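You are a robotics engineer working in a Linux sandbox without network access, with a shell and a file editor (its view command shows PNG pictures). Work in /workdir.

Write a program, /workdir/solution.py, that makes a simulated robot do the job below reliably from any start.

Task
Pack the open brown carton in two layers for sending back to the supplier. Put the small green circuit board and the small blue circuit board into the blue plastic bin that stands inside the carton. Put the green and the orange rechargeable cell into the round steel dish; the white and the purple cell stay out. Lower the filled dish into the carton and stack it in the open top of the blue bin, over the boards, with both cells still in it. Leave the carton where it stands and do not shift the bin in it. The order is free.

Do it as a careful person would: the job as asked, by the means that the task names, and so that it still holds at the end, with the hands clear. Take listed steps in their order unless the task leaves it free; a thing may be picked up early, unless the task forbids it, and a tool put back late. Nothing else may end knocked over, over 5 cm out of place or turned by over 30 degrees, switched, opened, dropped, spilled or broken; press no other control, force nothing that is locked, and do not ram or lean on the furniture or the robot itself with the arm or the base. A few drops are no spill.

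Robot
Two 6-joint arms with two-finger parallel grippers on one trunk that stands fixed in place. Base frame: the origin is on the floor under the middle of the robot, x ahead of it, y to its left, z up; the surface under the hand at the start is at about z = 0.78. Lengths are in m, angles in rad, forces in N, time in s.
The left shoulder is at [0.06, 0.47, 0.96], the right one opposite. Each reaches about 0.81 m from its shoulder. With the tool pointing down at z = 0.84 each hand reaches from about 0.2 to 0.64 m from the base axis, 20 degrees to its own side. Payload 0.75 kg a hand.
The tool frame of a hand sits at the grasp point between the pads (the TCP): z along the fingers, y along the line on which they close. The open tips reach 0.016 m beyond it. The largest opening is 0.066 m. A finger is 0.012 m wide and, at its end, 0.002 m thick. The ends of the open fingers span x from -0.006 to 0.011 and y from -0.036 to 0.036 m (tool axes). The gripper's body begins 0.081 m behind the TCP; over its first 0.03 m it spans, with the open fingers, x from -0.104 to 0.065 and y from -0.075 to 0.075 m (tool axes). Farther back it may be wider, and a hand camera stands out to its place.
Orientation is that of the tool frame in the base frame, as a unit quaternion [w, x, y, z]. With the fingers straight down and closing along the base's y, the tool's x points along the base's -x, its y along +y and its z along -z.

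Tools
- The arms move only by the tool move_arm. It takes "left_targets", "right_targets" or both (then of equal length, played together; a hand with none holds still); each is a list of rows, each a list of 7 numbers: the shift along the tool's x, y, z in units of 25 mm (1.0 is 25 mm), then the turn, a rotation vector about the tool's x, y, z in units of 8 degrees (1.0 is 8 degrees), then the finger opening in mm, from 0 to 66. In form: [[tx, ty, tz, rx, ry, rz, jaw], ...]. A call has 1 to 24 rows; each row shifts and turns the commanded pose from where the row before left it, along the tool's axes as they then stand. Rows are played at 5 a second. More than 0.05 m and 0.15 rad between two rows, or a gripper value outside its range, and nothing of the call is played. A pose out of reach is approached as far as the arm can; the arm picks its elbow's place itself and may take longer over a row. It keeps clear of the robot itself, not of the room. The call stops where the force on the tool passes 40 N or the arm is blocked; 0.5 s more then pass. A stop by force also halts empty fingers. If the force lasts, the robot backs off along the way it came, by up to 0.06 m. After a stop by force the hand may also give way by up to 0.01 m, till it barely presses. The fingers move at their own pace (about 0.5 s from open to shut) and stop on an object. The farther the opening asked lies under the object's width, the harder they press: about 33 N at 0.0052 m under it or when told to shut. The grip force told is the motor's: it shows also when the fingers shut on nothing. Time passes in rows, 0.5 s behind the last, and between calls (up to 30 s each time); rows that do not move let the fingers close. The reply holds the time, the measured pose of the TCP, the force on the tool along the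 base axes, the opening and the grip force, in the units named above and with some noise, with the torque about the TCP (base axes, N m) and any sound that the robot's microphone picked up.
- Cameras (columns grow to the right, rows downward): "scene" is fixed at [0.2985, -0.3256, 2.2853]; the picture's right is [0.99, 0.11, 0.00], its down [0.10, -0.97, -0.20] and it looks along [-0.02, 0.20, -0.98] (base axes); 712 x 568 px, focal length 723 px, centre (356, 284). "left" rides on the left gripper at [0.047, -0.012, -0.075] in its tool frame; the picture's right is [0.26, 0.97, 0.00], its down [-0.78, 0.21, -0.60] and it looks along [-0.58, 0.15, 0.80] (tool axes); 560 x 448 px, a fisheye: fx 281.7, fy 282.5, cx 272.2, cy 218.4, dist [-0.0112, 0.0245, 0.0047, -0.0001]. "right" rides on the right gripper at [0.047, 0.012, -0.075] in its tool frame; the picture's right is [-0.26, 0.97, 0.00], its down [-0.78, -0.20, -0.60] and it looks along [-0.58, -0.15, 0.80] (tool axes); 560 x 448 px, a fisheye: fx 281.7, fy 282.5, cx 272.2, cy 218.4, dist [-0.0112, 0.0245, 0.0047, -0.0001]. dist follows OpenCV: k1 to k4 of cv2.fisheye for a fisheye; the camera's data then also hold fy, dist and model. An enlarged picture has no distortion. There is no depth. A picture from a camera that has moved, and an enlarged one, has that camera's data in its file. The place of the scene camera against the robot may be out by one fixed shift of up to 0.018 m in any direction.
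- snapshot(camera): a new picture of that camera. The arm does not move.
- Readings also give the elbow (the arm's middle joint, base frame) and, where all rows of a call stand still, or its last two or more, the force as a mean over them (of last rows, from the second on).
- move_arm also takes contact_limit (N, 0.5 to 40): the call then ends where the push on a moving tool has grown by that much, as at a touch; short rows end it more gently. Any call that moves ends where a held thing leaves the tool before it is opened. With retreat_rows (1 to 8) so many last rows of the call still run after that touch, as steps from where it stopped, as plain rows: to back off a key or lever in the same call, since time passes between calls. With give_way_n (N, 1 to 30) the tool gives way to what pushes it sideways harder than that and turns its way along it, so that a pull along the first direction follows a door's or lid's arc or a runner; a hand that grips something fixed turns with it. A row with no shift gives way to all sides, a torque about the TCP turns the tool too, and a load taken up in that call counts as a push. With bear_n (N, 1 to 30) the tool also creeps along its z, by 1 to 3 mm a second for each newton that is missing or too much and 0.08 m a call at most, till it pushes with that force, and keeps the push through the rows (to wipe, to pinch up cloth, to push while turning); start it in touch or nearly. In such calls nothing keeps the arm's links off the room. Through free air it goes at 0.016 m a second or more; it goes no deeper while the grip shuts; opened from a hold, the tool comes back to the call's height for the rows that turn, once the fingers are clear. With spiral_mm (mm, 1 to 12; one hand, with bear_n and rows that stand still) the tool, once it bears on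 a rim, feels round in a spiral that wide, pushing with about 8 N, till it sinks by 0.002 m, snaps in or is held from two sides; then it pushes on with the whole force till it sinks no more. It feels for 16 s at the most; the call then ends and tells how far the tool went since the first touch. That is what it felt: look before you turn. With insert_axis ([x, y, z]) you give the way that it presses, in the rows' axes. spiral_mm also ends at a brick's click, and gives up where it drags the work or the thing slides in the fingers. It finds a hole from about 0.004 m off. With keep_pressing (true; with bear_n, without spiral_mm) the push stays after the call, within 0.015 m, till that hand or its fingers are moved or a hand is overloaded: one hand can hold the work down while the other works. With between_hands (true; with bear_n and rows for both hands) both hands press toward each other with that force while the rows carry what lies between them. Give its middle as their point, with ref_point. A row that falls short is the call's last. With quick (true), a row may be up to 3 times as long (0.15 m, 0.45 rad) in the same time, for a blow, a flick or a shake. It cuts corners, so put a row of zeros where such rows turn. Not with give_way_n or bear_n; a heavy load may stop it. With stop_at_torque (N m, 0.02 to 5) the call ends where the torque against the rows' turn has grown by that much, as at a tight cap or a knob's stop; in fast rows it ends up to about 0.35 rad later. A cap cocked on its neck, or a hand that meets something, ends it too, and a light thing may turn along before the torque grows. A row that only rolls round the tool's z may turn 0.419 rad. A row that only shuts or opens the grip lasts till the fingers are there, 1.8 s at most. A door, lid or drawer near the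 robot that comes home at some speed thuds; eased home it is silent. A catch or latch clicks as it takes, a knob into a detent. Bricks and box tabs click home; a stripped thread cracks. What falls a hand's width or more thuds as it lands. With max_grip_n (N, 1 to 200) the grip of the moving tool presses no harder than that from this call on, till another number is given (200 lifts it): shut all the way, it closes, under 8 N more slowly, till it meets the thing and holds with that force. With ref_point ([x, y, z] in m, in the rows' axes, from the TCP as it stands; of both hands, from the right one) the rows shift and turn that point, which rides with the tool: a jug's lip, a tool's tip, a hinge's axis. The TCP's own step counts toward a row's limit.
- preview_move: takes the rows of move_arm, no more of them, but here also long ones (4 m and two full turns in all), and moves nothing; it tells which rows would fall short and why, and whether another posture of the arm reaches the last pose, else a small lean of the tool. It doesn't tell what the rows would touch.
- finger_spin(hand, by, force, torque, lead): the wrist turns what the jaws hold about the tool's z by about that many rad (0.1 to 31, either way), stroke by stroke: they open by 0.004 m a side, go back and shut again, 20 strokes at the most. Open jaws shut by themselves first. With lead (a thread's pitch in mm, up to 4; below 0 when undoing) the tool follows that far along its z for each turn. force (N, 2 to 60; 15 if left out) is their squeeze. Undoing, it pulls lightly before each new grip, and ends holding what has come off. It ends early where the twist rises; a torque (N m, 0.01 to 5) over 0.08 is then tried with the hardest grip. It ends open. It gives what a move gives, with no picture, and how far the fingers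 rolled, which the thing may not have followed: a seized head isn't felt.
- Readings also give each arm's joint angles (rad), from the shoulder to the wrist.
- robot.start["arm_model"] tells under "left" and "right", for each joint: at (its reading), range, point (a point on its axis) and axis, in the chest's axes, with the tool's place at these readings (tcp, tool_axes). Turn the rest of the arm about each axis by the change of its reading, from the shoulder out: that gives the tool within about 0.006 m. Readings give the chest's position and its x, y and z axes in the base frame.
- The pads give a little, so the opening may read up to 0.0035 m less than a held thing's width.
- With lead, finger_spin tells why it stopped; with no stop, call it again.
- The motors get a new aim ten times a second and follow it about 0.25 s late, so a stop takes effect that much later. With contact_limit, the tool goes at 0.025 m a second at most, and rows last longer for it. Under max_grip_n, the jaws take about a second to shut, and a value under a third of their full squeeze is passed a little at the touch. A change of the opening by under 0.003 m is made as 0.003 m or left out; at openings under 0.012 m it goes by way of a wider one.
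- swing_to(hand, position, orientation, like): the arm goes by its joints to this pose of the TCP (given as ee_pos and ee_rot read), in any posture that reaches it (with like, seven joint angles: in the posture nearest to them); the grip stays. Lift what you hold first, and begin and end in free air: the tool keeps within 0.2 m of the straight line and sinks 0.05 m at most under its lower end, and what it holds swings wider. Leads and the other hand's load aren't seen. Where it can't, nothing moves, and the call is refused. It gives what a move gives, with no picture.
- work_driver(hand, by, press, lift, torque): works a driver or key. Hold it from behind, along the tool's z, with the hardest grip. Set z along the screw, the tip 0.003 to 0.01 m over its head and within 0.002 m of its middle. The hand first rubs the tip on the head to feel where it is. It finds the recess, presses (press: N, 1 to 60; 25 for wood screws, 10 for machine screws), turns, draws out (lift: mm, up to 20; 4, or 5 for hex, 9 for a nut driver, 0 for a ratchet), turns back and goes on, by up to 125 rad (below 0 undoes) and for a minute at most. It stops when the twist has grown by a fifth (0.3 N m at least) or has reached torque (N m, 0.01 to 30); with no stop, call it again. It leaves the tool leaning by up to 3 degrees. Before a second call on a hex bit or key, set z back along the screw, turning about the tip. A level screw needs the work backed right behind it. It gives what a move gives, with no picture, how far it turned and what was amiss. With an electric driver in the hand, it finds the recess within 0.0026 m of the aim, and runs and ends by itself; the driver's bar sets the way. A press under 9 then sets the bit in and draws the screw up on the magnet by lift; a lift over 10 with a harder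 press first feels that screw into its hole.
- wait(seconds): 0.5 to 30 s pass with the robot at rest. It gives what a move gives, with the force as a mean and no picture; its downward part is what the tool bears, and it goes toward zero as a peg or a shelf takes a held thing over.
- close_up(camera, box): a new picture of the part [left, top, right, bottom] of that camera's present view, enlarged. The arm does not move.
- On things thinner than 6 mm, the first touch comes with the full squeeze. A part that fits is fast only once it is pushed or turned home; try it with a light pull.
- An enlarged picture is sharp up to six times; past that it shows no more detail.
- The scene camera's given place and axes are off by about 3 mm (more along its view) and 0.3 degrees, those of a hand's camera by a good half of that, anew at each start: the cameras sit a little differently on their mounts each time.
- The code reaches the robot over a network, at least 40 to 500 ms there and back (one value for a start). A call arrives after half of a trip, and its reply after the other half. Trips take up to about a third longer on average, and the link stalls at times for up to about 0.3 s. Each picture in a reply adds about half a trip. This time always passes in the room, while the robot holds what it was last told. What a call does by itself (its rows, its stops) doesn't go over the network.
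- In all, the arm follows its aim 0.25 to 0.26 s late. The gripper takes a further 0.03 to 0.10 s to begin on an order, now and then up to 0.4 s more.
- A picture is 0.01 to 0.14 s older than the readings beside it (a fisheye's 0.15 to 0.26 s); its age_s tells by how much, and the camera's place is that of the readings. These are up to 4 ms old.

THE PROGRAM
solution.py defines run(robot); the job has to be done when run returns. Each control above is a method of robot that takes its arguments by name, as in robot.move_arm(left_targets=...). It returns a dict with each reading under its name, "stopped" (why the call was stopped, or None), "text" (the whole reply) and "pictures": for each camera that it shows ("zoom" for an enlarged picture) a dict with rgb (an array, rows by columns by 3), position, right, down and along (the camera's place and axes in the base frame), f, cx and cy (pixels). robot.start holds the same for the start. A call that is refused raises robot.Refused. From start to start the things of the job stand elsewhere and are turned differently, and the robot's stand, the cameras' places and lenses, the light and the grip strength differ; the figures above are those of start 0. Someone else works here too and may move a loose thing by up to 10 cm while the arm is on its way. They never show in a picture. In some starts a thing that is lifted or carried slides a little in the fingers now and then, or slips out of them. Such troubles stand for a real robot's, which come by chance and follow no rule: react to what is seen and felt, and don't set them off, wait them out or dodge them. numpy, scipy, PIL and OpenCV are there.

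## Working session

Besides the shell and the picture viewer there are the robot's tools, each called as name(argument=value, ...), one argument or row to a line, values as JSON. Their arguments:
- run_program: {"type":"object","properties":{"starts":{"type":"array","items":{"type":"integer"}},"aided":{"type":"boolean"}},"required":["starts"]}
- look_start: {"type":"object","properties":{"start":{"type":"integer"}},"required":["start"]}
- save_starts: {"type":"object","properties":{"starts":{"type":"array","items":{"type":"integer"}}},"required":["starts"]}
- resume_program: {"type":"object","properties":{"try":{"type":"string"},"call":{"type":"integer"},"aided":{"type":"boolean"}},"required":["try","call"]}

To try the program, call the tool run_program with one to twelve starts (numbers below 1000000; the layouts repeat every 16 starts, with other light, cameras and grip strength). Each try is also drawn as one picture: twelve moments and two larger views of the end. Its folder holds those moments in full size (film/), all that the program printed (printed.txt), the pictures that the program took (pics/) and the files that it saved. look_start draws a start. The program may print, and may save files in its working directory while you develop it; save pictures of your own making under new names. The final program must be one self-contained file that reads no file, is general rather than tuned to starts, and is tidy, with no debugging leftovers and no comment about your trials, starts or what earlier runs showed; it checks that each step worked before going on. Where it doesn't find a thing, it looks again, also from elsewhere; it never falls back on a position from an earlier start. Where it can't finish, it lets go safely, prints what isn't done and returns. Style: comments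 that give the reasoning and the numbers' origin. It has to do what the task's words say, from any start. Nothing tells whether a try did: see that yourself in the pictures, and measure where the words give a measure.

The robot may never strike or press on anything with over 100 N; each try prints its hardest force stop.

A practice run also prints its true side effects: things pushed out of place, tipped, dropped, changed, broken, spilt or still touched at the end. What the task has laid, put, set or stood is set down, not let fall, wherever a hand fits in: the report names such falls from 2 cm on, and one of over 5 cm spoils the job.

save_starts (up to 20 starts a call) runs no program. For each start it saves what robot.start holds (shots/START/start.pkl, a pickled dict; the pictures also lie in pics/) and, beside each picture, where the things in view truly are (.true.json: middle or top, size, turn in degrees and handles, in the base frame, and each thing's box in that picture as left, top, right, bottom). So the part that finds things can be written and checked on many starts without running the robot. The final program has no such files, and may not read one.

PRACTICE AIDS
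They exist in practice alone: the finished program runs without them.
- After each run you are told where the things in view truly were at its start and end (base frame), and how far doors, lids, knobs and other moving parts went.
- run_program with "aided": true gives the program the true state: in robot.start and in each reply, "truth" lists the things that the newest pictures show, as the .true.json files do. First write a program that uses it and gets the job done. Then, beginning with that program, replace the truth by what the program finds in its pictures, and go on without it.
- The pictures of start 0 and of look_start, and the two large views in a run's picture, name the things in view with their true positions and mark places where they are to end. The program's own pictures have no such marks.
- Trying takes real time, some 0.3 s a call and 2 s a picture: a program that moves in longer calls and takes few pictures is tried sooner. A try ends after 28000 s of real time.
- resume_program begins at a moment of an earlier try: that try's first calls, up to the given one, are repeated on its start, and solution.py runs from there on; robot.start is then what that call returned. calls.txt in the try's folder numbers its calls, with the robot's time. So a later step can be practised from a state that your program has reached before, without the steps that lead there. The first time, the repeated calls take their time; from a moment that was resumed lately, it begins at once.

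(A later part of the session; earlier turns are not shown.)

View /tmp/m0.png

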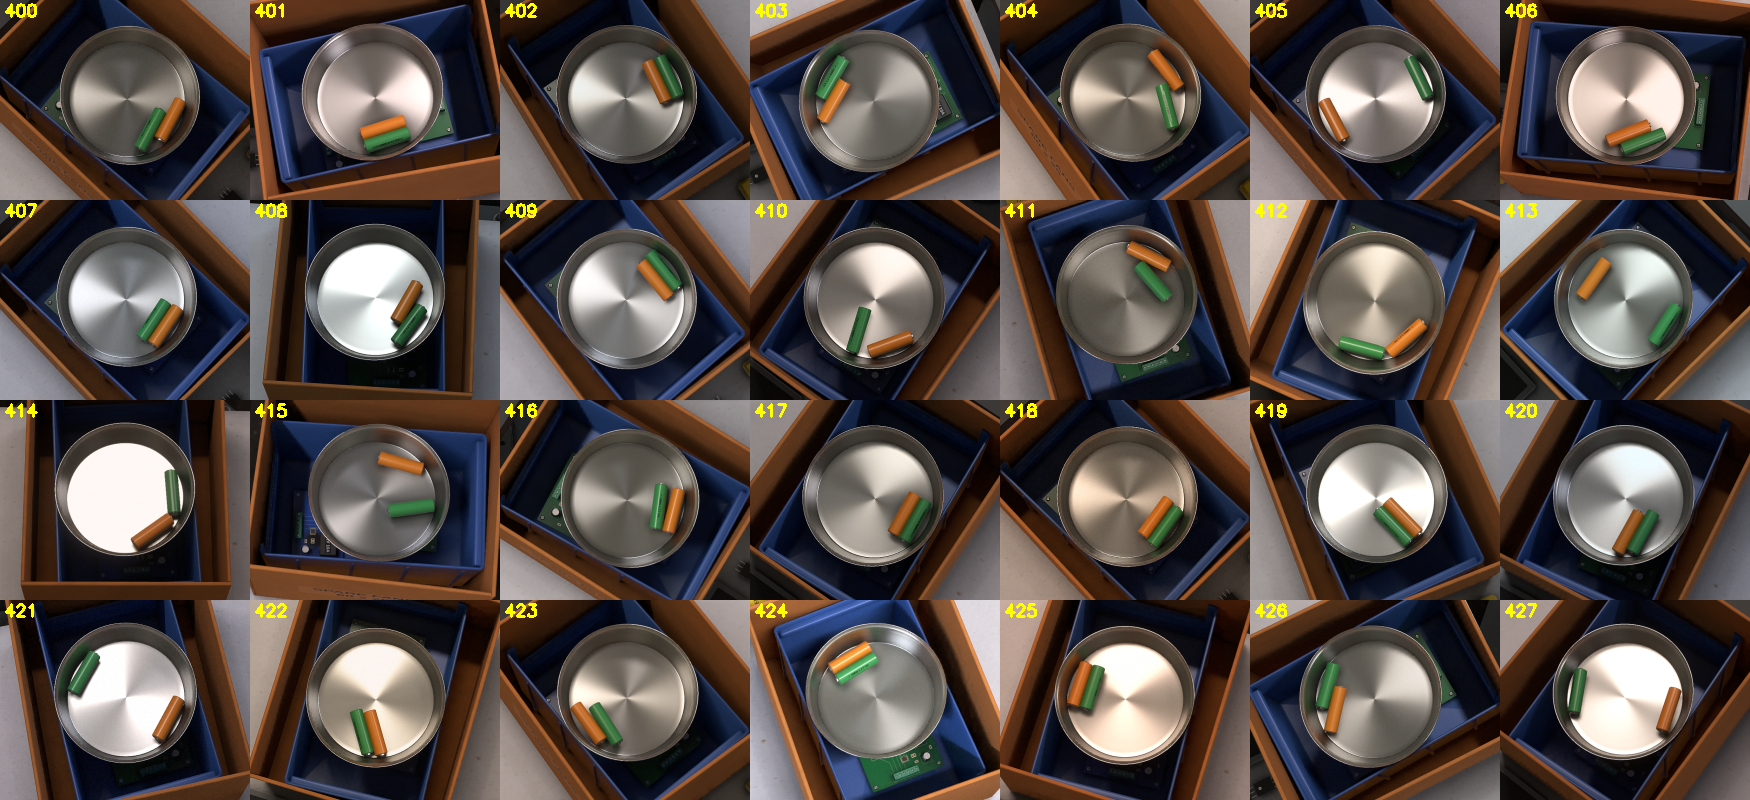

